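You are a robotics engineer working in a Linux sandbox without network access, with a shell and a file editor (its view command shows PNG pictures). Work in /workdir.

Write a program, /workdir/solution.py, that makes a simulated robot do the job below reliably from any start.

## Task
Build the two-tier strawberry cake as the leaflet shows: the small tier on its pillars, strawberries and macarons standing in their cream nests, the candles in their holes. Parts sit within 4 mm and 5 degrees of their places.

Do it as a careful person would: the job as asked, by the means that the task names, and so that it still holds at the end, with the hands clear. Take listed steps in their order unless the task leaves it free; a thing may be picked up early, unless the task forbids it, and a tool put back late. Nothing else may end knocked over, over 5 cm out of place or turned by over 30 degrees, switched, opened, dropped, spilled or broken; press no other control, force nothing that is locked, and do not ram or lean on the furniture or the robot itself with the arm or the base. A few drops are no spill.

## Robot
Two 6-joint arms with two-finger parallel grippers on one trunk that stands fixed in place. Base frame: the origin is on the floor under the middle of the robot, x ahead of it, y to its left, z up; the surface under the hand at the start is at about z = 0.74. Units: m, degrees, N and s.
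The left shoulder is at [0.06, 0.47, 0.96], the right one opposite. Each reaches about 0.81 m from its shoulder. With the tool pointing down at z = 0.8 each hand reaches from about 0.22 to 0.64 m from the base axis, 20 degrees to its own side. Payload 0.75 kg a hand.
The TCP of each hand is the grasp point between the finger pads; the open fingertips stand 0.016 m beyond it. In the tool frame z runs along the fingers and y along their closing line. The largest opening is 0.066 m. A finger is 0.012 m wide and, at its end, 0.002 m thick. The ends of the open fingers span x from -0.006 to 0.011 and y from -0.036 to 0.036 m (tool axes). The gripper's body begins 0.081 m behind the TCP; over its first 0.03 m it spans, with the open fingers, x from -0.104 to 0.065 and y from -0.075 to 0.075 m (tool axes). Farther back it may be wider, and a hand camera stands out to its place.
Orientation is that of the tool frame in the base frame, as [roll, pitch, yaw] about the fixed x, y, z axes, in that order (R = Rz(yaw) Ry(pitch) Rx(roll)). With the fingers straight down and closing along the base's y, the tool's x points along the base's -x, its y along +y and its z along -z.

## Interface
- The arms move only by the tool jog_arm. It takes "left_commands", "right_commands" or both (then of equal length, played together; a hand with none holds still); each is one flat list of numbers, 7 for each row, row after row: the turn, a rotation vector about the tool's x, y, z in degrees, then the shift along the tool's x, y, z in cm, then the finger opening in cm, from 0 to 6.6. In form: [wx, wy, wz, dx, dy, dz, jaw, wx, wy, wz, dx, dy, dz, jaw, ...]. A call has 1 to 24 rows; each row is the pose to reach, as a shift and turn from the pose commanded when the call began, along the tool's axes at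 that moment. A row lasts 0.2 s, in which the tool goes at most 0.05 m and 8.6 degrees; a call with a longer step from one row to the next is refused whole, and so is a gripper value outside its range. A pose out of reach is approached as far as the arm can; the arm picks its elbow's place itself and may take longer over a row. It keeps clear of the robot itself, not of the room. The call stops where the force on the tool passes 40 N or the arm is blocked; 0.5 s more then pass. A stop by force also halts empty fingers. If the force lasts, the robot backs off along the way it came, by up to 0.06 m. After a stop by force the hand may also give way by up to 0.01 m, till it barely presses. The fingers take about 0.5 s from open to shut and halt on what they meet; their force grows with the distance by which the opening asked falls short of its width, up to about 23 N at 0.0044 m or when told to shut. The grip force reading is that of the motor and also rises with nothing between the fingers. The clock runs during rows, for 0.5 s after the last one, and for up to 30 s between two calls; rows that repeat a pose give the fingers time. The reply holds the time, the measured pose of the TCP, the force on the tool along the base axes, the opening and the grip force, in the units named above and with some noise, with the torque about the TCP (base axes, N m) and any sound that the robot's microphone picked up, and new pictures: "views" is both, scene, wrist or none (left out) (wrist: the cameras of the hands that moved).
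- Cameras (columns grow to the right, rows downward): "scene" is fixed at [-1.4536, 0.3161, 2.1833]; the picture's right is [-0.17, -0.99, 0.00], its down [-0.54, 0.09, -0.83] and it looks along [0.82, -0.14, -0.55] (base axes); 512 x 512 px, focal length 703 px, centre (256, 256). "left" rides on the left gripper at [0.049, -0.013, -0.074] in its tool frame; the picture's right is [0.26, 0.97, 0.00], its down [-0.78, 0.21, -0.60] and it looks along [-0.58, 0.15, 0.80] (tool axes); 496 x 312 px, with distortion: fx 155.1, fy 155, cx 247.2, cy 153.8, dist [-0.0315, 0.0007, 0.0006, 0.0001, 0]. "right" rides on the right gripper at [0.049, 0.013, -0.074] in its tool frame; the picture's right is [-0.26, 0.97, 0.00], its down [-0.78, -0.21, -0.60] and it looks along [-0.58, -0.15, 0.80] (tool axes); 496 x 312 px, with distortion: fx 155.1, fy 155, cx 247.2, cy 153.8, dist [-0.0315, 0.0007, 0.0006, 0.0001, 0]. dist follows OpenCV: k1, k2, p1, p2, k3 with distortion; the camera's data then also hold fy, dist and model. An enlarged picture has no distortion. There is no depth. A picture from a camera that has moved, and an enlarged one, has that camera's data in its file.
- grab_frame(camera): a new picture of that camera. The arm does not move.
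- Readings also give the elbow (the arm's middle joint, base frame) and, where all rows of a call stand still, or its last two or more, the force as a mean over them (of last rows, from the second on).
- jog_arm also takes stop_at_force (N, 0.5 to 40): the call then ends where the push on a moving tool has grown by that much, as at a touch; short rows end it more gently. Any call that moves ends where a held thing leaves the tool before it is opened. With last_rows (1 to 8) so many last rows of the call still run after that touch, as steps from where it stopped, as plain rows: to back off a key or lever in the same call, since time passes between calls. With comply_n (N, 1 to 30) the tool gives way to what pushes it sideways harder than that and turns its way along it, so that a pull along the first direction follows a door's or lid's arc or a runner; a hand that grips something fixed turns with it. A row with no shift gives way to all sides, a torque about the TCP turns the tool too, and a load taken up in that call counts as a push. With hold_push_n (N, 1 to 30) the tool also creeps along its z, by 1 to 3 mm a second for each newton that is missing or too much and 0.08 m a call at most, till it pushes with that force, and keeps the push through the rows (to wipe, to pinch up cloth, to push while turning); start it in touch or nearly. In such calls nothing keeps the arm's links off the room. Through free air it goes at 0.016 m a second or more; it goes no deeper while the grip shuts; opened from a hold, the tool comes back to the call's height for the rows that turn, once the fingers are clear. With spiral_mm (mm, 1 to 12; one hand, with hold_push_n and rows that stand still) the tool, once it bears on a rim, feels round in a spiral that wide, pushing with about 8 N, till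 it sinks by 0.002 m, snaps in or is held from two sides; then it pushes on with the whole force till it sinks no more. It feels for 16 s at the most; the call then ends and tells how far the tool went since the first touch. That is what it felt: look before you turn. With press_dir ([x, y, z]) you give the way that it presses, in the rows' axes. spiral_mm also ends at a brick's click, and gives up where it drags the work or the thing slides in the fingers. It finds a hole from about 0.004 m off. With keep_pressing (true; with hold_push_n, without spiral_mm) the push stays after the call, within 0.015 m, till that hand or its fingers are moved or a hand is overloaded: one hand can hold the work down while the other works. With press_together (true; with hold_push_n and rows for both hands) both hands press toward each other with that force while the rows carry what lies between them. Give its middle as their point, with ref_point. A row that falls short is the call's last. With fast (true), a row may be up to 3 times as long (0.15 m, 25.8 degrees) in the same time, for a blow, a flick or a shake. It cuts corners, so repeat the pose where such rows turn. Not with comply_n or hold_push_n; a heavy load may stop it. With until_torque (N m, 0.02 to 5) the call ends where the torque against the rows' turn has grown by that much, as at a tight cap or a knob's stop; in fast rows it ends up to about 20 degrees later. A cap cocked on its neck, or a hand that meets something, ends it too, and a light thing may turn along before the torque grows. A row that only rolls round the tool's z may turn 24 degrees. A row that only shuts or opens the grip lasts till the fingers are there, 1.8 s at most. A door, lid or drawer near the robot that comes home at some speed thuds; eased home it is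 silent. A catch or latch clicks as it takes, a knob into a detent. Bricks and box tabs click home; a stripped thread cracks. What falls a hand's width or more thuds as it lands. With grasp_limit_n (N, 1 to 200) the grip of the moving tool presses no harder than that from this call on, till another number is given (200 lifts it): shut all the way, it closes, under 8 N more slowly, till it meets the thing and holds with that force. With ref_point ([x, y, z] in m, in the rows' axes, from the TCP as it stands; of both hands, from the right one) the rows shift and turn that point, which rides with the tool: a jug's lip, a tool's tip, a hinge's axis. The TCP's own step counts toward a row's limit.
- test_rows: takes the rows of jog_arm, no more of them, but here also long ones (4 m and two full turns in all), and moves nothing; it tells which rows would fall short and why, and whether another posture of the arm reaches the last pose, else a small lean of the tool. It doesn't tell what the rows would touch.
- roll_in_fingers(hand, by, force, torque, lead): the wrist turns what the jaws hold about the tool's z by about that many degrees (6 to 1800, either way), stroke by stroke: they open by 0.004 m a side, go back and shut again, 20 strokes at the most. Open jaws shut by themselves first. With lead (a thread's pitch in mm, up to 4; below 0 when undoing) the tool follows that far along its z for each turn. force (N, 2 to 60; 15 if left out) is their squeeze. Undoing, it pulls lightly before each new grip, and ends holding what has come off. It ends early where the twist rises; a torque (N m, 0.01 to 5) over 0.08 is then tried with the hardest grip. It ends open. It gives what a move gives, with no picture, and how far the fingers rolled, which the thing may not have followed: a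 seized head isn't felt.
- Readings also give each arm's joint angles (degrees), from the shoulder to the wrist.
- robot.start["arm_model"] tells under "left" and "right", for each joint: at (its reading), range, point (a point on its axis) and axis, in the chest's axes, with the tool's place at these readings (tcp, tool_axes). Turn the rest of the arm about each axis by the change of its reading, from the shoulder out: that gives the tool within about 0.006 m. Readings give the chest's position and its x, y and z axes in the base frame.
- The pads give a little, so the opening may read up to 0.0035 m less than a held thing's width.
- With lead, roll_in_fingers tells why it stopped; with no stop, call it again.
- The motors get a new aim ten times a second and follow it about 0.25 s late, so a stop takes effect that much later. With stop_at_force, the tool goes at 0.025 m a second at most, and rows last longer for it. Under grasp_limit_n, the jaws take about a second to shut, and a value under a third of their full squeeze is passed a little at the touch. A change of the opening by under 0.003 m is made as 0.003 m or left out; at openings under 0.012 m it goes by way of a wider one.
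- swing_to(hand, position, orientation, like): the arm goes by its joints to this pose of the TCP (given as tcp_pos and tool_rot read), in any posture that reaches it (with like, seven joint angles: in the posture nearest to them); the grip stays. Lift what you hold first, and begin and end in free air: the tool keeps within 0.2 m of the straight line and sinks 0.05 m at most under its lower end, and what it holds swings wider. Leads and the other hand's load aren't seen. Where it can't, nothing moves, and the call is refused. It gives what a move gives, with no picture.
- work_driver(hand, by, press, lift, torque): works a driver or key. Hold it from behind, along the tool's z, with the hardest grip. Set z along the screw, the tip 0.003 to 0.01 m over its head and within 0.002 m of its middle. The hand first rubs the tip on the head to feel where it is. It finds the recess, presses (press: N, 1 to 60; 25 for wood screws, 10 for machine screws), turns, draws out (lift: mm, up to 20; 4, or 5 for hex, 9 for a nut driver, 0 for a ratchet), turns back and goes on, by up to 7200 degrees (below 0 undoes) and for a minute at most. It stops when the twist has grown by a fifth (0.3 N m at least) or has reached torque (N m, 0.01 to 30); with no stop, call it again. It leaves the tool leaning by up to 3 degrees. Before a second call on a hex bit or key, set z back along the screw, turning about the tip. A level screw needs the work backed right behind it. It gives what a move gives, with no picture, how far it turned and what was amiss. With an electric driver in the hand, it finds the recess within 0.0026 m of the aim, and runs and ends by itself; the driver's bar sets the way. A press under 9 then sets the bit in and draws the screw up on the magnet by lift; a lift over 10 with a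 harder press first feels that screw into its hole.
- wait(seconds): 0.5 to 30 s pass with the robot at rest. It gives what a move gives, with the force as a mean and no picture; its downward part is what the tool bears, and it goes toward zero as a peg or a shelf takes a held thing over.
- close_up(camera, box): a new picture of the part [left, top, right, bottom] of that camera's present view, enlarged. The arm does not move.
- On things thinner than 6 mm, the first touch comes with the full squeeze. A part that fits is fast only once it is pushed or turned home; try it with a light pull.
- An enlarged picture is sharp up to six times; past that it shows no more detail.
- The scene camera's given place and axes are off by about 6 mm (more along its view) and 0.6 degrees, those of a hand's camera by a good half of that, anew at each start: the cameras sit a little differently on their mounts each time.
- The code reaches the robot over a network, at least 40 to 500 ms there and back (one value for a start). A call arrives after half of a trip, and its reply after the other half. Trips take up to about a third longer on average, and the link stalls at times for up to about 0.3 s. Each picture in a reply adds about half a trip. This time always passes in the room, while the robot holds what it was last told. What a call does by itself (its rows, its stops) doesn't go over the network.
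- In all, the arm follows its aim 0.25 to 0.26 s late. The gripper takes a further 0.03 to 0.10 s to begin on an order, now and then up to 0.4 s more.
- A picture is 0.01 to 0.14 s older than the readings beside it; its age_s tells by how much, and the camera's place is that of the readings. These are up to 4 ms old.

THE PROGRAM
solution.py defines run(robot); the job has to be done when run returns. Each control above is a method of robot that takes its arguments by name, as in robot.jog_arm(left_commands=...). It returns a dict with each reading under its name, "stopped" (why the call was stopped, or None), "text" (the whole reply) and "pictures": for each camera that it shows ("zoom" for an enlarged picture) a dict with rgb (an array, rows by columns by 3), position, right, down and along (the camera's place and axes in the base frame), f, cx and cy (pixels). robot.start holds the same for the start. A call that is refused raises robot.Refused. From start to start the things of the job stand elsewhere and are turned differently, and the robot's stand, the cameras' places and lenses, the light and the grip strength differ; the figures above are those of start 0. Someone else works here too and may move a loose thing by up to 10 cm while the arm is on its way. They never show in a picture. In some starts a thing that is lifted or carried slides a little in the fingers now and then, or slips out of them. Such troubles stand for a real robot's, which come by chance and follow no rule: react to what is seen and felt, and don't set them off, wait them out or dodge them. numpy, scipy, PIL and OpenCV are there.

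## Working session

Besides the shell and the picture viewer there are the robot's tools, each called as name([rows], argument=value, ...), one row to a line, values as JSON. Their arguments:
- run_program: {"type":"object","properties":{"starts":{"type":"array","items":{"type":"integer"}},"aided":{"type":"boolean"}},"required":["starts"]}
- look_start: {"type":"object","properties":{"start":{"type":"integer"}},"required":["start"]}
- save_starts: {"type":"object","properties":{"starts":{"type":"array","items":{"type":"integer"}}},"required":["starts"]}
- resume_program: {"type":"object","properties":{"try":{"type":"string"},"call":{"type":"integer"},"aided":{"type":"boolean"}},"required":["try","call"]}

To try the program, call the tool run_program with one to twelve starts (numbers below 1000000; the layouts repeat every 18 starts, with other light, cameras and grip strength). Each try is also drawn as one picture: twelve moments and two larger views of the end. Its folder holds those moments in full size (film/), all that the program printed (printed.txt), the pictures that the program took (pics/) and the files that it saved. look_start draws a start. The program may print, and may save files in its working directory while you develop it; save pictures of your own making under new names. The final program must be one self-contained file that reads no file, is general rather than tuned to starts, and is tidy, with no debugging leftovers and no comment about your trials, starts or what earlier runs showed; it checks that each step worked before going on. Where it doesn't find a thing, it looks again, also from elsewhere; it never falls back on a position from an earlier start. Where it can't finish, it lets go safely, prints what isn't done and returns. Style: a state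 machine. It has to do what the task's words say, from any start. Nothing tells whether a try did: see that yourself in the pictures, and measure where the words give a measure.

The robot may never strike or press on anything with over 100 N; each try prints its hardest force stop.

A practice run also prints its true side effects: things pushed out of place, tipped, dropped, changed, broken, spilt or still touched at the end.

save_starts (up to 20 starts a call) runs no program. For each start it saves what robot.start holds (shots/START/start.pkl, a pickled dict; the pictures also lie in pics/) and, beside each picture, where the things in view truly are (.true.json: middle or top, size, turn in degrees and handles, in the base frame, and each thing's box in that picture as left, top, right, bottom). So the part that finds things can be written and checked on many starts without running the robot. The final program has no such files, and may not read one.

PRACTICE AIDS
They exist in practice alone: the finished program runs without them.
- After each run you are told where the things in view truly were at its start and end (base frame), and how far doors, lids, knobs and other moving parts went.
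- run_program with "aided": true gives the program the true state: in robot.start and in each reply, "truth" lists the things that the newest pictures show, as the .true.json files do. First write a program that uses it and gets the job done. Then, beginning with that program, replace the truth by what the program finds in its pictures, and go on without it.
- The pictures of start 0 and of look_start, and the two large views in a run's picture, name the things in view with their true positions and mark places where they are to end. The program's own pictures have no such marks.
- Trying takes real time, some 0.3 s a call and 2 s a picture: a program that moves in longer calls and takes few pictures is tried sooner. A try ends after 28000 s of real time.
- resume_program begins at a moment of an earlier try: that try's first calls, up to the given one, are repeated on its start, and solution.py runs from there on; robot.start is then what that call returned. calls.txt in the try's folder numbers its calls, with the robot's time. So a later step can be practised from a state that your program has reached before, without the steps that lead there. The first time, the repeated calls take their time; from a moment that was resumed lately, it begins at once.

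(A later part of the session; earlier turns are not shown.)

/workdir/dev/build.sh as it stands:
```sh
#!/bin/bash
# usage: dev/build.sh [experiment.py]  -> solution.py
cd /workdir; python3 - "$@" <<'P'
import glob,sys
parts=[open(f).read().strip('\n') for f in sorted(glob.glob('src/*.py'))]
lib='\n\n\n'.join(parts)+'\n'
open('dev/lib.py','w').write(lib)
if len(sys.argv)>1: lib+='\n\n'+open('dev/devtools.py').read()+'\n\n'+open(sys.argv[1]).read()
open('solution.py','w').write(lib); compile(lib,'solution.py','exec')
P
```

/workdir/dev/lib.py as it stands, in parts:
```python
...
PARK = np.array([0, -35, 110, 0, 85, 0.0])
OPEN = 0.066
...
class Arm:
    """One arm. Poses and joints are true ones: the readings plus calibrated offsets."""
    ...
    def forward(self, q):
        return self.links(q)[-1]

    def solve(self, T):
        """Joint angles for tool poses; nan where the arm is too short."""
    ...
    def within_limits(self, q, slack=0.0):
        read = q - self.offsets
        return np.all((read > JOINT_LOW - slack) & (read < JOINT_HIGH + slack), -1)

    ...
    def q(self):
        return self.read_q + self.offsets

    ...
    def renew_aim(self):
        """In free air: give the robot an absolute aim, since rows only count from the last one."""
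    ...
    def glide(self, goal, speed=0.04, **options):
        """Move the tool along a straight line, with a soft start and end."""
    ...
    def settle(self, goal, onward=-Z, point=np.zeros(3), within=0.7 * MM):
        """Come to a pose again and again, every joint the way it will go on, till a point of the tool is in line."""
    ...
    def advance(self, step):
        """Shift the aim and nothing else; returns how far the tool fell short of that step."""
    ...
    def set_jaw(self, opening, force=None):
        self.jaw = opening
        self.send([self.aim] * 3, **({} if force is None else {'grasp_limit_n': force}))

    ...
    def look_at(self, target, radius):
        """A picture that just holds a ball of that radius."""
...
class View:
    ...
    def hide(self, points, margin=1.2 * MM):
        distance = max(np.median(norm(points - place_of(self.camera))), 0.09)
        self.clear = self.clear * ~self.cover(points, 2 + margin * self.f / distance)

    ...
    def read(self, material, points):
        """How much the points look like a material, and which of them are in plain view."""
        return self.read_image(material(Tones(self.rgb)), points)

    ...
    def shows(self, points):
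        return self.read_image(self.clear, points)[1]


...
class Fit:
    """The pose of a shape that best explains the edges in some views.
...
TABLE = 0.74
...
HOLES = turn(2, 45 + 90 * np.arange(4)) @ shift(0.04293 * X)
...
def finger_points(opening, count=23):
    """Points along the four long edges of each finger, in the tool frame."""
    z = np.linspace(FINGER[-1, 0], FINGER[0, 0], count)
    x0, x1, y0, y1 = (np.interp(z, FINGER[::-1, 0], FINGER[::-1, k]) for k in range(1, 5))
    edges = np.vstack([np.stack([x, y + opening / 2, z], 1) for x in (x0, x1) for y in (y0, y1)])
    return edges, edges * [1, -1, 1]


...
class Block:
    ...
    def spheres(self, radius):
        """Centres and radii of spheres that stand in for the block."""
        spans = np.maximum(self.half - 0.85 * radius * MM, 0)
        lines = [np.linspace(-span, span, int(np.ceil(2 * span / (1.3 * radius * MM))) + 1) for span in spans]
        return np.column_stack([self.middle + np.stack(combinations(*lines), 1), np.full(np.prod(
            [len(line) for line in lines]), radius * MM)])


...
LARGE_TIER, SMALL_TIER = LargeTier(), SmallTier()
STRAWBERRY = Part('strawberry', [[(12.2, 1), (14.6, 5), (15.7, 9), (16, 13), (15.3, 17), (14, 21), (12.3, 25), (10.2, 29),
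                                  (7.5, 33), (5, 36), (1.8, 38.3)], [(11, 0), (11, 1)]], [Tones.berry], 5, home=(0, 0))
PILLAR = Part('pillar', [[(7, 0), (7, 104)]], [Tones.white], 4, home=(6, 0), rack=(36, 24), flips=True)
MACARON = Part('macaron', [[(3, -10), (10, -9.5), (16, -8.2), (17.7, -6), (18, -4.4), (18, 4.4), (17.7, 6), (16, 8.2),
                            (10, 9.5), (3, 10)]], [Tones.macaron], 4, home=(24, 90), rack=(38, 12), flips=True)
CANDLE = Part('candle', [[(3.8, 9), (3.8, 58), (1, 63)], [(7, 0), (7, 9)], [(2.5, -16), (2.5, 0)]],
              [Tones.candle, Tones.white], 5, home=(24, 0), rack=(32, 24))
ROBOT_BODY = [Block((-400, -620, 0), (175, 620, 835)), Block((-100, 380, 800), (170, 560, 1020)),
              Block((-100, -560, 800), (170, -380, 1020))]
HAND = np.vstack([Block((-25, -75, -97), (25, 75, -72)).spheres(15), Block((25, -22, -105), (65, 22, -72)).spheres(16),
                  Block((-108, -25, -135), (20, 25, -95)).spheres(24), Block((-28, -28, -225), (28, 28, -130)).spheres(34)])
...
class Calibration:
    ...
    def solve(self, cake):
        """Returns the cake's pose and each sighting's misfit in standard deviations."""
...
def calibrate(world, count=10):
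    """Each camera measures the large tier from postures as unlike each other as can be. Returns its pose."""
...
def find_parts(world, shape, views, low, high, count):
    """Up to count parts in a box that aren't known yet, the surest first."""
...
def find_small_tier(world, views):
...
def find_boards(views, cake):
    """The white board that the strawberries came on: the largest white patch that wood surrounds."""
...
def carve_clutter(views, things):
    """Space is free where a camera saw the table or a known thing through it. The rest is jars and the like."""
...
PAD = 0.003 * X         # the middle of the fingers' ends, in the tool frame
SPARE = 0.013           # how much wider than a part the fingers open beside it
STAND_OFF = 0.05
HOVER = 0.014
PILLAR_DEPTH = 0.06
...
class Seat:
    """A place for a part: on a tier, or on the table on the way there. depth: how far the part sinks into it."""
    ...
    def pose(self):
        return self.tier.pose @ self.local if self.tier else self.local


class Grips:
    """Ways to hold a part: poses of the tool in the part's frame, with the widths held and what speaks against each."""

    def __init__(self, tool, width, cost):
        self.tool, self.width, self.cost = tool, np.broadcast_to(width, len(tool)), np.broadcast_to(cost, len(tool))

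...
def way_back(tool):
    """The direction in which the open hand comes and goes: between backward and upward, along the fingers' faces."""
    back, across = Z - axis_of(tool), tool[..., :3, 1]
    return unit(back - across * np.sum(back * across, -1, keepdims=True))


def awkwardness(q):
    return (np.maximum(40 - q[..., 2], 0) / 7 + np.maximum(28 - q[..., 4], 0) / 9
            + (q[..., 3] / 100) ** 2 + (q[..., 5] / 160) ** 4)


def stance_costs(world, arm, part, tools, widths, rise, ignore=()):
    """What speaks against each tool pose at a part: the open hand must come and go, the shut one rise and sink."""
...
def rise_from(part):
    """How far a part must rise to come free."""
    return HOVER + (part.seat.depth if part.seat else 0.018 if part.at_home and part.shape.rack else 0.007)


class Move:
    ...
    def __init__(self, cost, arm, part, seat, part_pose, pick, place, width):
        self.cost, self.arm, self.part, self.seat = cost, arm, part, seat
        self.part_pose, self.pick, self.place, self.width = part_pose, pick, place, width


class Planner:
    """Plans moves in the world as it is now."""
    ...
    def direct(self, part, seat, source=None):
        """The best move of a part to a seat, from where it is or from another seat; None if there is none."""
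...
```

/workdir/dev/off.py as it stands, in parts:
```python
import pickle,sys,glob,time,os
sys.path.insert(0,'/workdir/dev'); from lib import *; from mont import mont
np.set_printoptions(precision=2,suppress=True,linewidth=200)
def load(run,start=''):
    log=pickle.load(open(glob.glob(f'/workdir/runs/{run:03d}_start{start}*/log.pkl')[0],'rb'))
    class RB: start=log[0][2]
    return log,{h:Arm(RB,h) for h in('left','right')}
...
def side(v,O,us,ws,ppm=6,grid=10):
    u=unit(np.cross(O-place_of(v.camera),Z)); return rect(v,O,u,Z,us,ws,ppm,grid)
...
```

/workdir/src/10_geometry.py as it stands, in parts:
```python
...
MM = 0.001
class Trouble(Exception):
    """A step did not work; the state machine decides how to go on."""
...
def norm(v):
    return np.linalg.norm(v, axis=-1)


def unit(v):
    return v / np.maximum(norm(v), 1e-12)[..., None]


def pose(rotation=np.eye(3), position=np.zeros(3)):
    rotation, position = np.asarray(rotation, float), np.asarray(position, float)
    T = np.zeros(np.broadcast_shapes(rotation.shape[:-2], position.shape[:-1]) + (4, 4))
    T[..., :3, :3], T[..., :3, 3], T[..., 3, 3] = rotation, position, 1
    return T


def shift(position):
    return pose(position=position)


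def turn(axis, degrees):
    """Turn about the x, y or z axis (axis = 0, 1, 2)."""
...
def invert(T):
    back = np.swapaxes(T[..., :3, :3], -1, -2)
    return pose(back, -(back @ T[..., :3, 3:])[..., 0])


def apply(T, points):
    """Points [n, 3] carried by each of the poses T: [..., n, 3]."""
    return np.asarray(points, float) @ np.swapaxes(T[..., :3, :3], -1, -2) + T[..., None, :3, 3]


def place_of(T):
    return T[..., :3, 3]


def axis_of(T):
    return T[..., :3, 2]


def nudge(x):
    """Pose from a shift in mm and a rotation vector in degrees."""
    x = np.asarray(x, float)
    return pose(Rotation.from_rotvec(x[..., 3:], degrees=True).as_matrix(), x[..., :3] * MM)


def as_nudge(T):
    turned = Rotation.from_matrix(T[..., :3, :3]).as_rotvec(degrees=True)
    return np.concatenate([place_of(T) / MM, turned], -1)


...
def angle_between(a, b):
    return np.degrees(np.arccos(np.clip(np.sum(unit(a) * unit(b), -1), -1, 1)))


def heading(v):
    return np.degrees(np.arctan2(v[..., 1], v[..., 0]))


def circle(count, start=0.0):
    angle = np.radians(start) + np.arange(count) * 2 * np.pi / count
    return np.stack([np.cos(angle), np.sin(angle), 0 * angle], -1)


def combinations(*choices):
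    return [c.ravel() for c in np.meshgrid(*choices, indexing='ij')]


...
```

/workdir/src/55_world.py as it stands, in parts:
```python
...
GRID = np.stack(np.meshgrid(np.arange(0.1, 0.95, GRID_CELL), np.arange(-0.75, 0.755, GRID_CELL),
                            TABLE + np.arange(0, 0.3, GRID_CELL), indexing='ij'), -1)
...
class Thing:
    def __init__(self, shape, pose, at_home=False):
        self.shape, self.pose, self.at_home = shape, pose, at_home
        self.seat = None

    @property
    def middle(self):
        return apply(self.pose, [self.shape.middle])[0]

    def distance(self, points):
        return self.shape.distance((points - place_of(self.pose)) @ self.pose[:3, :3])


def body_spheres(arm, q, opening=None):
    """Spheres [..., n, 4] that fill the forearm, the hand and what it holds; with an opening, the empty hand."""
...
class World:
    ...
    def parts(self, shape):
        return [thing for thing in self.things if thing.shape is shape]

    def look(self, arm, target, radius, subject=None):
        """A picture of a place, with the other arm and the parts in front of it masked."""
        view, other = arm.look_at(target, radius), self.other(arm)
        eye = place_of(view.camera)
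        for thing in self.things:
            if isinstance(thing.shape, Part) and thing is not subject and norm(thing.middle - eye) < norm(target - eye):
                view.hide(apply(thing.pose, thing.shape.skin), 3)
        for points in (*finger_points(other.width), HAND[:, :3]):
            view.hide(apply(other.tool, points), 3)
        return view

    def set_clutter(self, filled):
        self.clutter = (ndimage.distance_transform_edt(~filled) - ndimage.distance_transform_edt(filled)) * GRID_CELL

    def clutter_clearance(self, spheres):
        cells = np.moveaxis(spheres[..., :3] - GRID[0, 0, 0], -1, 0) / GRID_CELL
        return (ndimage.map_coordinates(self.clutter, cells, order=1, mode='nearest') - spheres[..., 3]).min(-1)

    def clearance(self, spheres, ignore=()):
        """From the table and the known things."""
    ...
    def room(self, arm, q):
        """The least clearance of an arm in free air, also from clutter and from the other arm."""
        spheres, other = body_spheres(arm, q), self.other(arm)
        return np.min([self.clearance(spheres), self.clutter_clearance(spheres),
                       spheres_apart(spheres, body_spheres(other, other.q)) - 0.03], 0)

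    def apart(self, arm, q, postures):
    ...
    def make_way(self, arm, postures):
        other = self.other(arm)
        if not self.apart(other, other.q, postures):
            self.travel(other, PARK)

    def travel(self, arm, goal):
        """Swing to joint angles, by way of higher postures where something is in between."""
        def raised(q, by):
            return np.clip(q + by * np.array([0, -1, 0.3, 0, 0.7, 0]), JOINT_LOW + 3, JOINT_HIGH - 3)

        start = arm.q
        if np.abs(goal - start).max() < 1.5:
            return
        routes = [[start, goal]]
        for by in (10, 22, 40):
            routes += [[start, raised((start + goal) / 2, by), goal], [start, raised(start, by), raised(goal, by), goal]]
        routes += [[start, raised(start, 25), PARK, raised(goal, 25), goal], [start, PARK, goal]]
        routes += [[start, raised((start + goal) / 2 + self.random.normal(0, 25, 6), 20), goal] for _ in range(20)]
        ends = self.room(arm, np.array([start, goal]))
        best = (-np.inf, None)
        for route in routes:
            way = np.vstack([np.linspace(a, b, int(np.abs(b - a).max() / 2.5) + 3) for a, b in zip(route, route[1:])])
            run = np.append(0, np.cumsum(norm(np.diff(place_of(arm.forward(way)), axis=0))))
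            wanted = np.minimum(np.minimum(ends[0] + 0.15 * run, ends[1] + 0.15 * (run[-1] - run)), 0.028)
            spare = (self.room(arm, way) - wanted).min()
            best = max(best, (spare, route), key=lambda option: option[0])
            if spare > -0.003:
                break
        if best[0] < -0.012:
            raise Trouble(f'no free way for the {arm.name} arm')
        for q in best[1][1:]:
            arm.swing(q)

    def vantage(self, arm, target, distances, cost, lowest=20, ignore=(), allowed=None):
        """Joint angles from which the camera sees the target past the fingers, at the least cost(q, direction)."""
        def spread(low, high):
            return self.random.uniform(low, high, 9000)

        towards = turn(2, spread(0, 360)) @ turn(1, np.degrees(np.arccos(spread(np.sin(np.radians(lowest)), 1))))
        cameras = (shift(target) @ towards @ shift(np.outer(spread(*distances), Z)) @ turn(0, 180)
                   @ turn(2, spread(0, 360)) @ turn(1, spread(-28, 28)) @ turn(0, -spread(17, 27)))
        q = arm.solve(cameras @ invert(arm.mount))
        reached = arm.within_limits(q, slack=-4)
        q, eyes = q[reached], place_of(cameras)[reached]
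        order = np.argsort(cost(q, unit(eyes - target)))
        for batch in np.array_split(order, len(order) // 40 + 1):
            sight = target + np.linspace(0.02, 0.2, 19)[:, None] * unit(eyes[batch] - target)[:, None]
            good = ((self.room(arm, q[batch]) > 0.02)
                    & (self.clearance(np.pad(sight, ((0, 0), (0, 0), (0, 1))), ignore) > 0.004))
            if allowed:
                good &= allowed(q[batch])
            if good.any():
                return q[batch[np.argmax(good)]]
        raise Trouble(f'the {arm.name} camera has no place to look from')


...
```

```bash
cd /workdir; python3 - <<'E'
import sys; sys.path.insert(0,'dev'); from sub import sub
s=open('src/55_world.py').read()
a=s.index('    def look(self, arm, target, radius, subject=None):'); b=s.index('    def set_clutter')
s=s[:a]+'''    def look(self, arm, target, radius):
        """A picture of a place, with the other hand masked."""
        view, other = arm.look_at(target, radius), self.other(arm)
        body = HAND[:, None, :3] + HAND[:, None, 3:] * np.vstack([np.eye(3), -np.eye(3)])
        for points in (*finger_points(other.width), body.reshape(-1, 3)):
            view.hide(apply(other.tool, points))
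        return view

    def masked(self, view, subject):
        """A copy of a view in which the parts that may hide some of a subject are masked."""
        view, eye = copy.copy(view), place_of(view.camera)
        depth = norm(subject.middle - eye) + (0 if isinstance(subject.shape, Part) else subject.shape.radius)
        for thing in self.things:
            movable = isinstance(thing.shape, Part) or thing is self.small_tier
            if movable and thing is not subject and norm(thing.middle - eye) < depth:
                if not (subject.seat and subject.seat.tier is thing):
                    view.hide(apply(thing.pose, thing.shape.skin))
        return view

'''+s[b:]
open('src/55_world.py','w').write(s)
sub('55','''        self.seat = None

''','''        self.seat = None
        self.measured = at_home                 # its pose is sure enough to plan a grip

''')
sub('55','''        start = arm.q
        if np.abs(goal''','''        if not arm.aim_known:
            arm.renew_aim()
        start = arm.q
        if np.abs(goal''')
sub('55','''        return np.min([self.clearance(spheres), self.clutter_clearance(spheres),
''','''        return np.min([self.clearance(spheres), self.clutter_clearance(spheres),
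                       (spheres[..., 2] - spheres[..., 3]).min(-1) - TABLE - 0.045,
''')
sub('55','''"""The least clearance of an arm in free air, also from clutter and from the other arm."""''','''"""The least clearance of an arm in free air: also from clutter, the other arm and what may have been moved."""''')
sub('55','''        if not self.apart(other, other.q, postures):''','''        if not self.apart(other, other.q, postures):''')
sub('55','''                good &= allowed(q[batch])''','''                good &= allowed(q[batch], sight)''')
E
cat > src/65_looking.py <<'E'
# ---------------------------------------------------------------------------
# Looking round the table
# ---------------------------------------------------------------------------

PARTS = STRAWBERRY, MACARON, CANDLE, PILLAR
BENCH = np.array([[0.2, -0.56, 0.745], [0.8, 0.56, 0.81]])
SURVEY = [(0.33, 0.05, 60), (0.62, 0.08, 120), (0.7, 0.25, 170), (0.68, 0.48, 200), (0.45, 0.5, 250), (0.45, 0.28, 0),
          (0.3, 0.35, 300), (0.55, 0.35, 110)]      # x, y and the bearing of the camera, for the left arm


def nearest_arm(world, point):
    return min(world.arms, key=lambda arm: norm(point - arm.shoulder))


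def wide_views(world, arm, target, direction):
    world.travel(world.other(arm), PARK)
    world.travel(arm, world.vantage(arm, target, (0.3, 0.38), lambda q, side: norm(side - direction) + norm(q - PARK) / 400,
                                    lowest=35, ignore=world.things))
    return [arm.look((0, 0, 260, 164)), arm.look((236, 0, 496, 164))]


def survey(world):
    """Pictures of the whole table, and more of the spots that they leave in doubt. Maps what stands in the way."""
    views = []
    for arm in world.arms[::-1]:
        for x, y, bearing in SURVEY:
            mirror = np.array([1, arm.side, 1])
            views += wide_views(world, arm, mirror * [x, y, TABLE], mirror * unit(circle(1, bearing)[0] + 1.5 * Z))
    if world.small_tier is None:
        world.small_tier = find_small_tier(world, views)
        world.things += [world.small_tier] if world.small_tier else []
    if not world.boards:
        world.boards = find_boards(views, world.cake)
        world.things += world.boards
    inner = (np.abs(GRID[:, :, 0, 0] - 0.44) < 0.2) & (np.abs(GRID[:, :, 0, 1]) < 0.43)
    for attempt in range(5):
        filled = carve_clutter(views, world.things[len(ROBOT_BODY):])
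        labels, count = ndimage.label(filled.any(2) & inner)
        if count == 0 or attempt == 4:
            break
        spot = GRID[:, :, 0][labels == 1 + attempt % count].mean(0)
        views += wide_views(world, nearest_arm(world, spot), spot, unit(circle(1, 180 + 100 * attempt)[0] + 2 * Z))
    world.set_clutter(filled)
    return views


def add_part(world, part):
    world.things.append(part)
    if part.at_home and part.shape.rack and all(rack.distance(place_of(part.pose) * [1, 1, 0] + TABLE * Z) > -0.005
                                                or norm(place_of(rack.pose)[:2] - part.middle[:2]) > 0.015
                                                for rack in world.racks):
        world.racks.append(Thing(part.shape.rack, shift([*part.middle[:2], TABLE])))
        world.things.append(world.racks[-1])


def close_views(world, target, radius, count=3, ignore=()):
    """Pictures of a place from sides as unlike each other as the nearer arm can manage."""
    arm, views, sides = nearest_arm(world, target), [], [Z]
    world.travel(world.other(arm), PARK)

    def cost(q, side):
        apart = np.minimum(angle_between(side[:, None], np.array(sides)).min(1), 60)
        return norm(q - arm.q) / 400 + np.abs(side[:, 2] - 0.55) / 2 - apart / 40

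    for _ in range(count):
        world.travel(arm, world.vantage(arm, target, (0.13 + radius, 0.2 + radius), cost, ignore=ignore))
        views.append(world.look(arm, target, radius))
        sides.append(unit(place_of(views[-1].camera) - target))
    return views


def seek_part(world, shape, near, span):
    """A part that isn't known yet, within span of a point; None if there is none."""
    views = close_views(world, near, span + shape.size, count=3 if span < 0.05 else 4,
                        ignore=world.racks if span < 0.05 else world.things)
    low = np.append(near[:2] - span, max(near[2] - span, TABLE + 0.004))
    return next(iter(find_parts(world, shape, views, low, near + np.minimum(span, [1, 1, 0.05]), 1)), None)
E
cat > src/80_handling.py <<'E'
# ---------------------------------------------------------------------------
# Taking a part, and setting it into its seat under the eyes of both hands
# ---------------------------------------------------------------------------

SQUEEZE = {STRAWBERRY: 4, MACARON: 4, CANDLE: 6, PILLAR: 9}     # N


class Astray(Trouble):
    """A thing is not where it was believed to be."""

    def __init__(self, thing):
        super().__init__(f'the {thing.shape.name} is not where it was')
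        self.thing = thing


def come_near(world, move):
    """Bring the open hand before a part, and measure the part once more from there."""
    arm, part, goal = move.arm, move.part, move.part_pose @ move.pick
    postures = arm.solve(shift(np.outer([STAND_OFF, 0], way_back(goal))) @ goal)
    world.make_way(arm, postures)
    arm.jaw = min(move.width + 2 * SPARE, OPEN)
    world.travel(arm, postures[0])
    view = world.masked(world.look(arm, part.middle, part.shape.size + 0.012), part)
    floor = TABLE + part.shape.rack.top if part.at_home and part.shape.rack else 0
    fit = Fit(part.shape, move.part_pose, [view], (3, 3, 1, 1.2, 1.2, 4), reach=5, floor=floor)
    note('near', fit, move.part_pose)
    if fit.support < 0.45 or fit.moved > 0.008:
        raise Astray(part)
    part.pose = move.part_pose = fit.pose


def take_hold(world, move):
    arm, part, goal = move.arm, move.part, move.part_pose @ move.pick
    back = way_back(goal)
    before = shift(0.028 * back) @ goal
    arm.jaw = move.width + SPARE
    for within in (1.0, 0.7, 0.6):
        arm.glide(before)
        arm.settle(before, -back, PAD, within * MM)
        arm.advance(-back * (arm.miss(goal, PAD) @ -back))
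        miss = arm.miss(goal, PAD) @ goal[:3, :3]
        note('take', miss / MM)
        if np.all(np.abs(miss) < np.array([3, 2, 3.5]) * MM):
            break
    arm.set_jaw(0, SQUEEZE[part.shape])
    note('width', arm.width, move.width)
    if not -0.006 < arm.width - move.width < 0.004:
        arm.set_jaw(move.width + SPARE)
        arm.glide(shift(STAND_OFF * back) @ goal)
        raise Astray(part)
    rise, arm.held, arm.grip = rise_from(part), part, invert(arm.tool) @ part.pose
    arm.grip = shift(-Y * (arm.grip[:3] @ np.append(grasp_point(part.shape, move.pick), 1))[1]) @ arm.grip
    if part.seat:
        part.seat.part = None
    part.seat, part.at_home = None, False
    arm.glide(shift((rise + 0.004) * Z) @ arm.tool, speed=0.03)
    check_hold(arm, move.width)
    part.pose = arm.tool @ arm.grip
    view = world.look(arm, part.middle, part.shape.size + 0.01)
    measure_grip(world, arm, arm.tool, [view], least=0)


def grasp_point(shape, tool):
    """Where the fingers' middle plane crosses the part's axis."""
    return np.zeros(3) if shape is MACARON else place_of(tool)[2] * Z


def check_hold(arm, width):
    if arm.width < width - 0.007:
        raise Trouble(f'the {arm.held.shape.name} has slipped out of the {arm.name} hand')


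def measure_grip(world, arm, tool, views, least=0.4):
    """Fit the held part, which may have slid or swung in the plane of the fingers' faces."""
    part = arm.held
    part.pose = tool @ arm.grip
    views = [world.masked(view, part) for view in views]

    def fit_from(slide):
        frame = tool @ nudge(slide)
        return Fit(part.shape, frame @ arm.grip, views, (3, 0.8, 3, 1.2, 6, 1.2), reach=4, slop=(0.3, 0.1), frame=frame)

    fit = fit_from(np.zeros(6))
    if fit.support < 0.6:
        x, z, swing = combinations((-6, 0, 6), (-6, 0, 6), (-14, 0, 14))
        other = max((fit_from(slide) for slide in np.column_stack([x, 0 * x, z, 0 * x, swing, 0 * x])),
                    key=lambda fit: fit.support)
        fit = other if other.support > fit.support + 0.1 else fit
    note('grip', fit, part.pose, tool)
    if fit.support < least:
        raise Trouble(f'the {part.shape.name} cannot be made out in the {arm.name} hand')
    if fit.support > 0.4:
        part.pose, arm.grip = fit.pose, invert(tool) @ fit.pose


def anchor(world, view, tier):
    """Correct the pose of a view's camera by the tier that it shows. Returns the correction."""
    fit = Fit(tier.shape, tier.pose, [world.masked(view, tier)], (2, 2, 1.5, 0.4, 0.4, 0.6), reach=4, slop=(0.05, 0.02),
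              frame=tier.pose)
    note('anchor ' + view.arm.name, fit, tier.pose)
    if fit.support < 0.35:
        raise Astray(tier)
    correction = tier.pose @ invert(fit.pose)
    view.camera = correction @ view.camera
    return correction


def placing(world, arm, seat, near):
    """The tool pose that puts the part, as it is held now, into a seat; as like the pose near as it can be."""
    part = Thing(seat.shape, seat.pose)
    tools = seat.pose @ turn(2, np.arange(0, 360, 1.5)) @ invert(arm.grip)
    change = norm(as_nudge(invert(near) @ tools)[:, 3:])
    costs = change / 2 + stance_costs(world, arm, part, tools, np.full(len(tools), arm.width), seat.depth + HOVER, (arm.held,))
    if not np.isfinite(costs).any():
        raise Trouble(f'the {seat.shape.name} cannot be set down as it is held')
    return tools[np.argmin(costs)]


def post_observer(world, arm, seat, postures):
    """Put the other hand's camera where it sees the seat from the side, across the view of the working hand."""
    other, target = world.other(arm), seat.entry + 0.012 * Z
    own = unit(place_of(arm.forward(postures[0]) @ arm.mount) - target)
    hand = body_spheres(arm, np.array(postures), np.full(len(postures), arm.width)).reshape(-1, 4)

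    def cost(q, side):
        return np.abs(side @ own) + np.abs(side[:, 2] - 0.5) + norm(q - other.q) / 500 + awkwardness(q) / 10

    def allowed(q, sight):
        free = (norm(sight[:, :, None] - hand[:, :3]) - hand[:, 3])[:, 2:].min((1, 2)) > 0.004
        return free & world.apart(other, q, postures)

    world.travel(other, world.vantage(other, target, (0.16, 0.3), cost, lowest=12, ignore=(arm.held, seat.tier),
                                      allowed=allowed))


def watch(world, arm, seat, part):
    """Both hands' pictures of a part over a seat, and the true pose of the working tool, all relative to the tier."""
    views = [world.look(camera, seat.entry + 0.5 * (part.middle - seat.entry), part.shape.size + 0.045)
             for camera in (arm, world.other(arm))]
    correction = [anchor(world, view, seat.tier) for view in views][0] if seat.tier else np.eye(4)
    return views, correction


def bring_over(world, move):
    arm, seat = move.arm, move.seat
    move.goal = placing(world, arm, seat, seat.pose @ move.place)
    steps = np.array([(seat.depth + HOVER) * Z, 0 * Z, STAND_OFF * way_back(move.goal)])
    postures = arm.solve(shift(steps) @ move.goal)
    above = arm.solve(shift(steps[0] + 0.015 * Z) @ move.goal)
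    world.make_way(arm, postures)
    world.travel(arm, above if arm.within_limits(above) else postures[0])
    check_hold(arm, move.width)
    arm.held.pose = arm.tool @ arm.grip
    post_observer(world, arm, seat, postures)


def line_up(world, move):
    """Bring the part's foot over the seat, measuring anew after each move."""
    arm, seat, part = move.arm, move.seat, move.part
    for attempt in range(6):
        part.pose = arm.tool @ arm.grip
        views, correction = watch(world, arm, seat, part)
        measure_grip(world, arm, correction @ arm.tool, views)
        move.goal = invert(correction) @ placing(world, arm, seat, correction @ move.goal)
        foot = apply(invert(move.goal) @ invert(correction), [seat.entry - seat.depth * Z])[0]
        miss = arm.miss(move.goal, foot)
        lean = angle_between(axis_of(part.pose), axis_of(seat.pose))
        note('line', miss / MM, lean)
        if norm(miss[:2]) < (0.8 + 0.15 * attempt) * MM and lean < 1.5 + 0.3 * attempt and -miss[2] < seat.depth + HOVER:
            return
        hover = shift((seat.depth + 0.008) * Z) @ move.goal
        if norm(miss[:2]) > 0.003 or abs(miss[2] + seat.depth + 0.008) > 0.004:
            arm.glide(hover)
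        arm.settle(hover, point=foot, within=0.6 * MM)
        check_hold(arm, move.width)
    raise Trouble(f'the {part.shape.name} could not be lined up with its seat')


def lower(world, move):
    arm, seat = move.arm, move.seat
    drop = -arm.miss(move.goal)[2]
    short = arm.advance(-(drop + 0.0005) * Z)
    note('lower', drop / MM, short / MM, arm.miss(move.goal) / MM)


def let_go(world, move):
    arm, part = move.arm, move.part
    part.pose, arm.held = move.seat.pose, None
    part.seat, move.seat.part = move.seat, part
    arm.set_jaw(move.width + SPARE)
    arm.glide(shift(STAND_OFF * way_back(move.goal)) @ move.goal)


def check_seat(world, move):
    """How far (mm, degrees) the part that was just set down is from its seat."""
    part, seat = move.part, move.seat
    views, _ = watch(world, move.arm, seat, part)
    floor = seat.entry[2] if seat.depth > 0.01 else 0
    fit = Fit(part.shape, seat.pose, [world.masked(view, part) for view in views], (4, 4, 4, 6, 6, 6), reach=5, floor=floor,
              slop=(0.3, 0.1))
    note('seat', fit, seat.pose)
    return fit
E
python3 - <<'E'
import sys; sys.path.insert(0,'/workdir/dev'); from sub import sub
sub('70','''        return self.tier.pose @ self.local if self.tier else self.local
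''','''        return self.tier.pose @ self.local if self.tier else self.local

    @property
    def entry(self):
        """Where the part's lowest point enters."""
        skin = apply(self.pose, self.shape.skin)
        return np.append(skin.mean(0)[:2], skin[:, 2].min() + self.depth)
''')
sub('70','''self.part_pose, self.pick, self.place, self.width = part_pose, pick, place, width
''','''self.part_pose, self.pick, self.place, self.width = part_pose, pick, place, width
        self.goal = None                        # the tool's pose as it lets go
''')
sub('65','''    if part.at_home and part.shape.rack and all(rack.distance(place_of(part.pose) * [1, 1, 0] + TABLE * Z) > -0.005
                                                or norm(place_of(rack.pose)[:2] - part.middle[:2]) > 0.015
                                                for rack in world.racks):''','''    if part.at_home and part.shape.rack and all(norm((rack.middle - part.middle)[:2]) > 0.015 for rack in world.racks):''')
E
cat > dev/devtools.py <<'E'
import pickle, time, traceback, io, os, glob
np.set_printoptions(precision=2,suppress=True,linewidth=200)
LOG=open('dbg.txt','w'); RB=None
def dbg(*a): print(*a,file=LOG,flush=True)
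def note(what,*a):
    n=RB.calls if RB else 0
    if a and isinstance(a[0],Fit):
        f=a[0]; fr=a[2] if len(a)>2 else shift(place_of(a[1])); d=as_nudge(invert(fr)@f.pose@invert(a[1])@fr)
        dbg(f' [{n}]',what,'sup %.2f'%f.support,f.shown.astype(int),f.matched.astype(int),d.round(1))
        if RB: RB.log.append(('fit',what,dict(pose=f.pose,shape=f.shape.name,views=[dict(rgb=np.float16(v.rgb),clear=v.clear,f=v.f,centre=v.centre,camera=v.camera) for v in f.views],n=n)))
    else: dbg(f' [{n}]',what,*[np.round(x,4) if isinstance(x,float) else x for x in a])
_fi=Fit.__init__
def _init(s,shape,guess,views,*a,**k): _fi(s,shape,guess,views,*a,**k); s.shape=shape; s.views=views
Fit.__init__=_init
class Rec:
    def __init__(s,robot):
        s.r=robot; s.T={}; s.log=[('start',{},robot.start)]; s.start=robot.start; s.Refused=robot.Refused; s.last=robot.start; s.calls=0; s.truth={}
    def __getattr__(s,n):
        def f(**k):
            t=time.time(); s.calls+=1; r=getattr(s.r,n)(**k); s.T[n]=s.T.get(n,0)+np.array([1,time.time()-t]); s.log.append((n,k,r))
            if 'time_s' in r: s.last=r
            if 'truth' in r: s.truth=r['truth']
            if r.get('stopped') or any(x in r['text'].lower() for x in ('thud','click','crack','heard','sound')): dbg('   !!',s.calls,n,r.get('stopped'),r['text'][:160].replace('\n',' '))
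            return r
        return f
    def save(s,name='log.pkl'): pickle.dump(s.log,open(name,'wb'))
def _ids():
    G=globals(); ids={id(v):k for k,v in G.items() if isinstance(v,(Solid,Block,Rec)) or (isinstance(v,type) and v.__module__==Arm.__module__)}
    ids.update({id(p.rack):k+'.rack' for k,p in G.items() if isinstance(p,Part) and p.rack}); return ids
def checkpoint(obj,name):
    ids=_ids()
    class P(pickle.Pickler):
        def persistent_id(s,o): return ids.get(id(o))
    with open(f'cp_{name}.pkl','wb') as f: P(f).dump((RB.calls,obj))
    dbg('CP',name,RB.calls)
def restore(run,name):
    class U(pickle.Unpickler):
        def persistent_load(s,k): return eval(k,globals())
    RB.calls,obj=U(open(glob.glob(f'/workdir/runs/{run}*/cp_{name}.pkl')[0],'rb')).load(); return obj
def radial(arm,p,tilt,roll=0,daz=0):
    p=np.asarray(p,float); return shift(p)@turn(2,heading(p-arm.shoulder)+daz)@turn(1,180-tilt)@turn(2,roll)
def truth(r,name): return [t for t in (r['truth'] if isinstance(r,dict) else r) if name in t['name']]
def run(robot):
    global RB
    RB=rb=Rec(robot); t0=time.time()
    try: experiment(rb)
    except Exception: dbg(traceback.format_exc()); print(traceback.format_exc()[-300:])
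    dbg('real',round(time.time()-t0),'cpu',round(time.process_time()),'sim',rb.last.get('time_s'),rb.T); rb.save(); LOG.close()
def tag(rb,*t): rb.log.append(('tag',t,{}))
def begin(rb):
    w=World(rb); t=time.time()
    for a in w.arms: a.renew_aim()
    C,m=calibrate(w); tr=truth(rb.start,'large')[0]
    dbg('cal',round(time.time()-t),len(rb.log),place_of(C)*1000,round(heading(C[:3,0]),1),tr['centre'],tr['yaw'],np.percentile(m,[50,100]))
    w.cake=Thing(LARGE_TIER,C); w.things.append(w.cake); w.off=place_of(C)-np.array(tr['centre']); w.off[2]=0
    rb.log.append(('cal',{},dict(cake=C,arms={a.name:(a.offsets,a.mount,a.white) for a in w.arms})))
    return w
E
cat > dev/e1.py <<'E'
def experiment(rb):
    w=begin(rb); tag(rb,'survey')
    vs=survey(w); dbg('views',len(vs),'small',w.small_tier and place_of(w.small_tier.pose),len(w.boards))
    for sh in PARTS:
        for p in find_parts(w,sh,vs,*BENCH,sh.count): add_part(w,p)
        dbg(sh.name,[(p.at_home,(p.middle*1000).round().tolist()) for p in w.parts(sh)])
    checkpoint(w,'survey')
    seats=sorted([Seat(PILLAR,w.cake,h@shift(-PILLAR_DEPTH*Z),PILLAR_DEPTH) for h in HOLES],key=lambda x:-norm(place_of(x.pose)-w.arms[1].shoulder))
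    pl=Planner(w); m=min([m for m in (pl.direct(p,seats[0]) for p in w.parts(PILLAR)) if m],key=lambda m:m.cost)
    dbg('move',m.arm.name,m.cost,m.part.middle,angle_between(axis_of(m.pick),-Z))
    come_near(w,m); take_hold(w,m); bring_over(w,m); line_up(w,m); checkpoint((w,m),'lined')
    a=m.arm; z0=place_of(a.tool)[2]; gap=-a.miss(m.goal)[2]-PILLAR_DEPTH
    for k in range(20):
        s=a.advance(-.004*Z); dbg('down',round((z0-place_of(a.tool)[2]-gap)*1000,1),round(s*1000,1),a.force,a.miss(m.goal)*1000)
        if (z0-place_of(a.tool)[2])<.004*(k+1)-.008: break
    let_go(w,m); check_seat(w,m); dbg(truth(rb.truth,'pillar'),truth(rb.truth,'large'))
E
dev/build.sh dev/e1.py
```

```text
(no output)
```

run_program(starts=[0,1,3,9], aided=true)

```text
start 0: the program ran to its end; ended at 230 s after 129 calls; force stops 0; side effects: tc pillar0 is still touched; picture: runs/026_start0/film.png
truly, at the start (base frame, m): large cake tier middle [0.545, 0.018, 0.781], turned -92.0 degrees; small cake tier middle [0.382, -0.251, 0.774], turned -52.0 degrees; cake pillar middle [0.578, -0.243, 0.798], turned -82.0 degrees; cake pillar middle [0.585, -0.295, 0.798], turned -82.0 degrees; cake pillar middle [0.593, -0.346, 0.798], turned -82.0 degrees; cake pillar middle [0.6, -0.398, 0.798], turned -82.0 degrees; birthday candle middle [0.525, -0.237, 0.788], turned -82.0 degrees; birthday candle middle [0.531, -0.282, 0.788], turned -82.0 degrees; birthday candle middle [0.538, -0.328, 0.788], turned -82.0 degrees; birthday candle middle [0.544, -0.373, 0.788], turned -82.0 degrees; birthday candle middle [0.55, -0.419, 0.788], turned -82.0 degrees; hulled strawberry middle [0.284, 0.009, 0.759], turned -70.0 degrees; hulled strawberry middle [0.505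, 0.239, 0.767], turned 152.0 degrees; hulled strawberry middle [0.692, 0.319, 0.759], turned -104.0 degrees; hulled strawberry middle [0.314, 0.123, 0.759], turned 47.0 degrees; hulled strawberry middle [0.684, 0.242, 0.759], turned 104.0 degrees
truly, at the end (base frame, m): large cake tier middle [0.545, 0.018, 0.781], turned -92.0 degrees; small cake tier middle [0.382, -0.251, 0.774], turned -52.0 degrees; cake pillar middle [0.582, 0.049, 0.896], turned 6.0 degrees; cake pillar middle [0.585, -0.295, 0.798], turned -82.0 degrees; cake pillar middle [0.593, -0.346, 0.798], turned -82.0 degrees; cake pillar middle [0.6, -0.398, 0.798], turned -82.0 degrees; birthday candle middle [0.525, -0.237, 0.788], turned -82.0 degrees; birthday candle middle [0.531, -0.282, 0.788], turned -82.0 degrees; birthday candle middle [0.538, -0.328, 0.788], turned -82.0 degrees; birthday candle middle [0.544, -0.373, 0.788], turned -82.0 degrees; birthday candle middle [0.55, -0.419, 0.788], turned -82.0 degrees; hulled strawberry middle [0.284, 0.009, 0.759], turned -70.0 degrees; hulled strawberry middle [0.505, 0.239, 0.767], turned 152.0 degrees; hulled strawberry middle [0.692, 0.319, 0.759], turned -104.0 degrees; hulled strawberry middle [0.314, 0.123, 0.759], turned 47.0 degrees; hulled strawberry middle [0.684, 0.242, 0.759], turned 104.0 degrees
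d, arm, correction @ arm.tool, views)
    ~~~~~~~~~~~~^^^^^^^^^^^^^^^^^^^^^^^^^^^^^^^^^^^^^^^^^^
  File "solution.py", line 1474, in measure_grip
    raise Trouble(f'the {part.shape.name} cannot be made out in the {arm.name} hand')
<run_path>.Trouble: the pillar cannot be made out in the right hand

start 1: the program ran to its end; ended at 234 s after 130 calls; force stops 0; side effects: tc pillar1 is still touched; picture: runs/026_start1/film.png
truly, at the start (base frame, m): large cake tier middle [0.546, -0.052, 0.781], turned -88.0 degrees; small cake tier middle [0.38, -0.361, 0.774], turned -150.0 degrees; cake pillar middle [0.639, -0.255, 0.798], turned -91.0 degrees; cake pillar middle [0.638, -0.307, 0.798], turned -91.0 degrees; cake pillar middle [0.637, -0.359, 0.798], turned -91.0 degrees; cake pillar middle [0.637, -0.411, 0.798], turned -91.0 degrees; hulled strawberry middle [0.721, 0.277, 0.759], turned -52.0 degrees; hulled strawberry middle [0.644, 0.381, 0.759], turned -78.0 degrees; hulled strawberry middle [0.325, -0.043, 0.759], turned -151.0 degrees; hulled strawberry middle [0.289, 0.304, 0.759], turned -52.0 degrees; hulled strawberry middle [0.445, 0.088, 0.754], turned -176.0 degrees; pistachio macaron middle [0.606, 0.292, 0.764], turned -36.0 degrees; pistachio macaron middle [0.607, 0.24, 0.764], turned -36.0 degrees; pistachio macaron middle [0.608, 0.188, 0.764], turned -36.0 degrees; pistachio macaron middle [0.61, 0.136, 0.764], turned -36.0 degrees; cocoa tin middle [0.532, -0.57, 0.804], turned -90.0 degrees
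truly, at the end (base frame, m): large cake tier middle [0.546, -0.052, 0.781], turned -88.0 degrees; small cake tier middle [0.38, -0.361, 0.774], turned -150.0 degrees; cake pillar middle [0.639, -0.255, 0.798], turned -91.0 degrees; cake pillar middle [0.58, -0.017, 0.895], turned -45.0 degrees; hulled strawberry middle [0.721, 0.277, 0.759], turned -52.0 degrees; hulled strawberry middle [0.644, 0.381, 0.759], turned -78.0 degrees; hulled strawberry middle [0.325, -0.043, 0.759], turned -151.0 degrees; hulled strawberry middle [0.289, 0.304, 0.759], turned -52.0 degrees; hulled strawberry middle [0.445, 0.088, 0.754], turned -176.0 degrees; pistachio macaron middle [0.606, 0.292, 0.764], turned -36.0 degrees; pistachio macaron middle [0.607, 0.24, 0.764], turned -36.0 degrees; pistachio macaron middle [0.608, 0.188, 0.764], turned -36.0 degrees; pistachio macaron middle [0.61, 0.136, 0.764], turned -36.0 degrees; macaron holder middle [0.608, 0.214, 0.746], turned -89.0 degrees; berry board middle [0.485, 0.238, 0.744], turned -88.0 degrees; cake leaflet middle [0.809, -0.039, 0.873], turned -89.0 degrees
at, correction @ move.goal)
                                     ~~~~~~~^^^^^^^^^^^^^^^^^^^^^^^^^^^^^^^^^^^^^^^^^^
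  File "solution.py", line 1498, in placing
    raise Trouble(f'the {seat.shape.name} cannot be set down as it is held')
<run_path>.Trouble: the pillar cannot be set down as it is held

start 3: the program ran to its end; ended at 221 s after 126 calls; force stops 0; side effects: tc pillar0 is still touched; picture: runs/026_start3/film.png
truly, at the start (base frame, m): large cake tier middle [0.56, -0.012, 0.781], turned -91.0 degrees; small cake tier middle [0.352, -0.297, 0.774], turned -117.0 degrees; cake pillar middle [0.652, -0.262, 0.798], turned -100.0 degrees; cake pillar middle [0.643, -0.313, 0.798], turned -100.0 degrees; cake pillar middle [0.634, -0.364, 0.798], turned -100.0 degrees; cake pillar middle [0.625, -0.415, 0.798], turned -100.0 degrees; birthday candle middle [0.603, -0.239, 0.788], turned -100.0 degrees; birthday candle middle [0.595, -0.284, 0.788], turned -100.0 degrees; birthday candle middle [0.587, -0.329, 0.788], turned -100.0 degrees; birthday candle middle [0.579, -0.375, 0.788], turned -100.0 degrees; birthday candle middle [0.571, -0.42, 0.788], turned -100.0 degrees; hulled strawberry middle [0.354, 0.166, 0.759], turned -144.0 degrees; hulled strawberry middle [0.511, 0.184, 0.767], turned -163.0 degrees; hulled strawberry middle [0.284, 0.386, 0.759], turned -62.0 degrees; hulled strawberry middle [0.578, 0.177, 0.759], turned -99.0 degrees; hulled strawberry middle [0.385, -0.022, 0.759], turned -114.0 degrees
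truly, at the end (base frame, m): large cake tier middle [0.56, -0.012, 0.781], turned -91.0 degrees; small cake tier middle [0.352, -0.297, 0.774], turned -117.0 degrees; cake pillar middle [0.651, -0.262, 0.831], turned -103.0 degrees; cake pillar middle [0.643, -0.313, 0.798], turned -100.0 degrees; cake pillar middle [0.634, -0.364, 0.798], turned -100.0 degrees; cake pillar middle [0.625, -0.415, 0.798], turned -100.0 degrees; birthday candle middle [0.603, -0.239, 0.788], turned -100.0 degrees; birthday candle middle [0.595, -0.284, 0.788], turned -100.0 degrees; birthday candle middle [0.587, -0.329, 0.788], turned -100.0 degrees; birthday candle middle [0.579, -0.375, 0.788], turned -100.0 degrees; birthday candle middle [0.571, -0.42, 0.788], turned -100.0 degrees; hulled strawberry middle [0.354, 0.166, 0.759], turned -144.0 degrees; hulled strawberry middle [0.511, 0.184, 0.767], turned -163.0 degrees; hulled strawberry middle [0.284, 0.386, 0.759], turned -62.0 degrees; hulled strawberry middle [0.578, 0.177, 0.759], turned -99.0 degrees; hulled strawberry middle [0.385, -0.022, 0.759], turned -114.0 degrees
lacing(world, arm, seat, seat.pose @ move.place)
                ~~~~~~~^^^^^^^^^^^^^^^^^^^^^^^^^^^^^^^^^^^^^^^^^^
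  File "solution.py", line 1498, in placing
    raise Trouble(f'the {seat.shape.name} cannot be set down as it is held')
<run_path>.Trouble: the pillar cannot be set down as it is held

start 9: the program ran to its end; ended at 286 s after 159 calls; force stops 0; side effects: none; picture: runs/026_start9/film.png
truly, at the start (base frame, m): large cake tier middle [0.545, -0.058, 0.781], turned -96.0 degrees; small cake tier middle [0.41, -0.318, 0.774], turned 160.0 degrees; cake pillar middle [0.607, -0.27, 0.798], turned -74.0 degrees; cake pillar middle [0.622, -0.32, 0.798], turned -74.0 degrees; cake pillar middle [0.636, -0.37, 0.798], turned -74.0 degrees; cake pillar middle [0.651, -0.42, 0.798], turned -74.0 degrees; birthday candle middle [0.553, -0.271, 0.788], turned -74.0 degrees; birthday candle middle [0.566, -0.315, 0.788], turned -74.0 degrees; birthday candle middle [0.592, -0.404, 0.788], turned -74.0 degrees; birthday candle middle [0.605, -0.448, 0.788], turned -74.0 degrees; hulled strawberry middle [0.656, 0.215, 0.759], turned 81.0 degrees; hulled strawberry middle [0.514, 0.162, 0.767], turned 97.0 degrees; hulled strawberry middle [0.472, 0.219, 0.767], turned 117.0 degrees; hulled strawberry middle [0.671, 0.315, 0.759], turned -42.0 degrees; pistachio macaron middle [0.596, 0.315, 0.764], turned -30.0 degrees; pistachio macaron middle [0.595, 0.263, 0.764], turned -30.0 degrees
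truly, at the end (base frame, m): large cake tier middle [0.545, -0.058, 0.781], turned -96.0 degrees; small cake tier middle [0.41, -0.318, 0.774], turned 160.0 degrees; cake pillar middle [0.607, -0.27, 0.798], turned -74.0 degrees; cake pillar middle [0.622, -0.32, 0.798], turned -74.0 degrees; cake pillar middle [0.579, -0.031, 0.818], turned -63.0 degrees; birthday candle middle [0.553, -0.271, 0.788], turned -74.0 degrees; birthday candle middle [0.566, -0.315, 0.788], turned -74.0 degrees; hulled strawberry middle [0.656, 0.215, 0.759], turned 81.0 degrees; hulled strawberry middle [0.514, 0.162, 0.767], turned 97.0 degrees; hulled strawberry middle [0.472, 0.219, 0.767], turned 117.0 degrees; hulled strawberry middle [0.671, 0.315, 0.759], turned -42.0 degrees; pistachio macaron middle [0.596, 0.315, 0.764], turned -30.0 degrees; pistachio macaron middle [0.595, 0.263, 0.764], turned -30.0 degrees; pistachio macaron middle [0.595, 0.211, 0.764], turned -30.0 degrees; pistachio macaron middle [0.594, 0.159, 0.764], turned -30.0 degrees; macaron holder middle [0.595, 0.237, 0.746], turned -91.0 degrees
```

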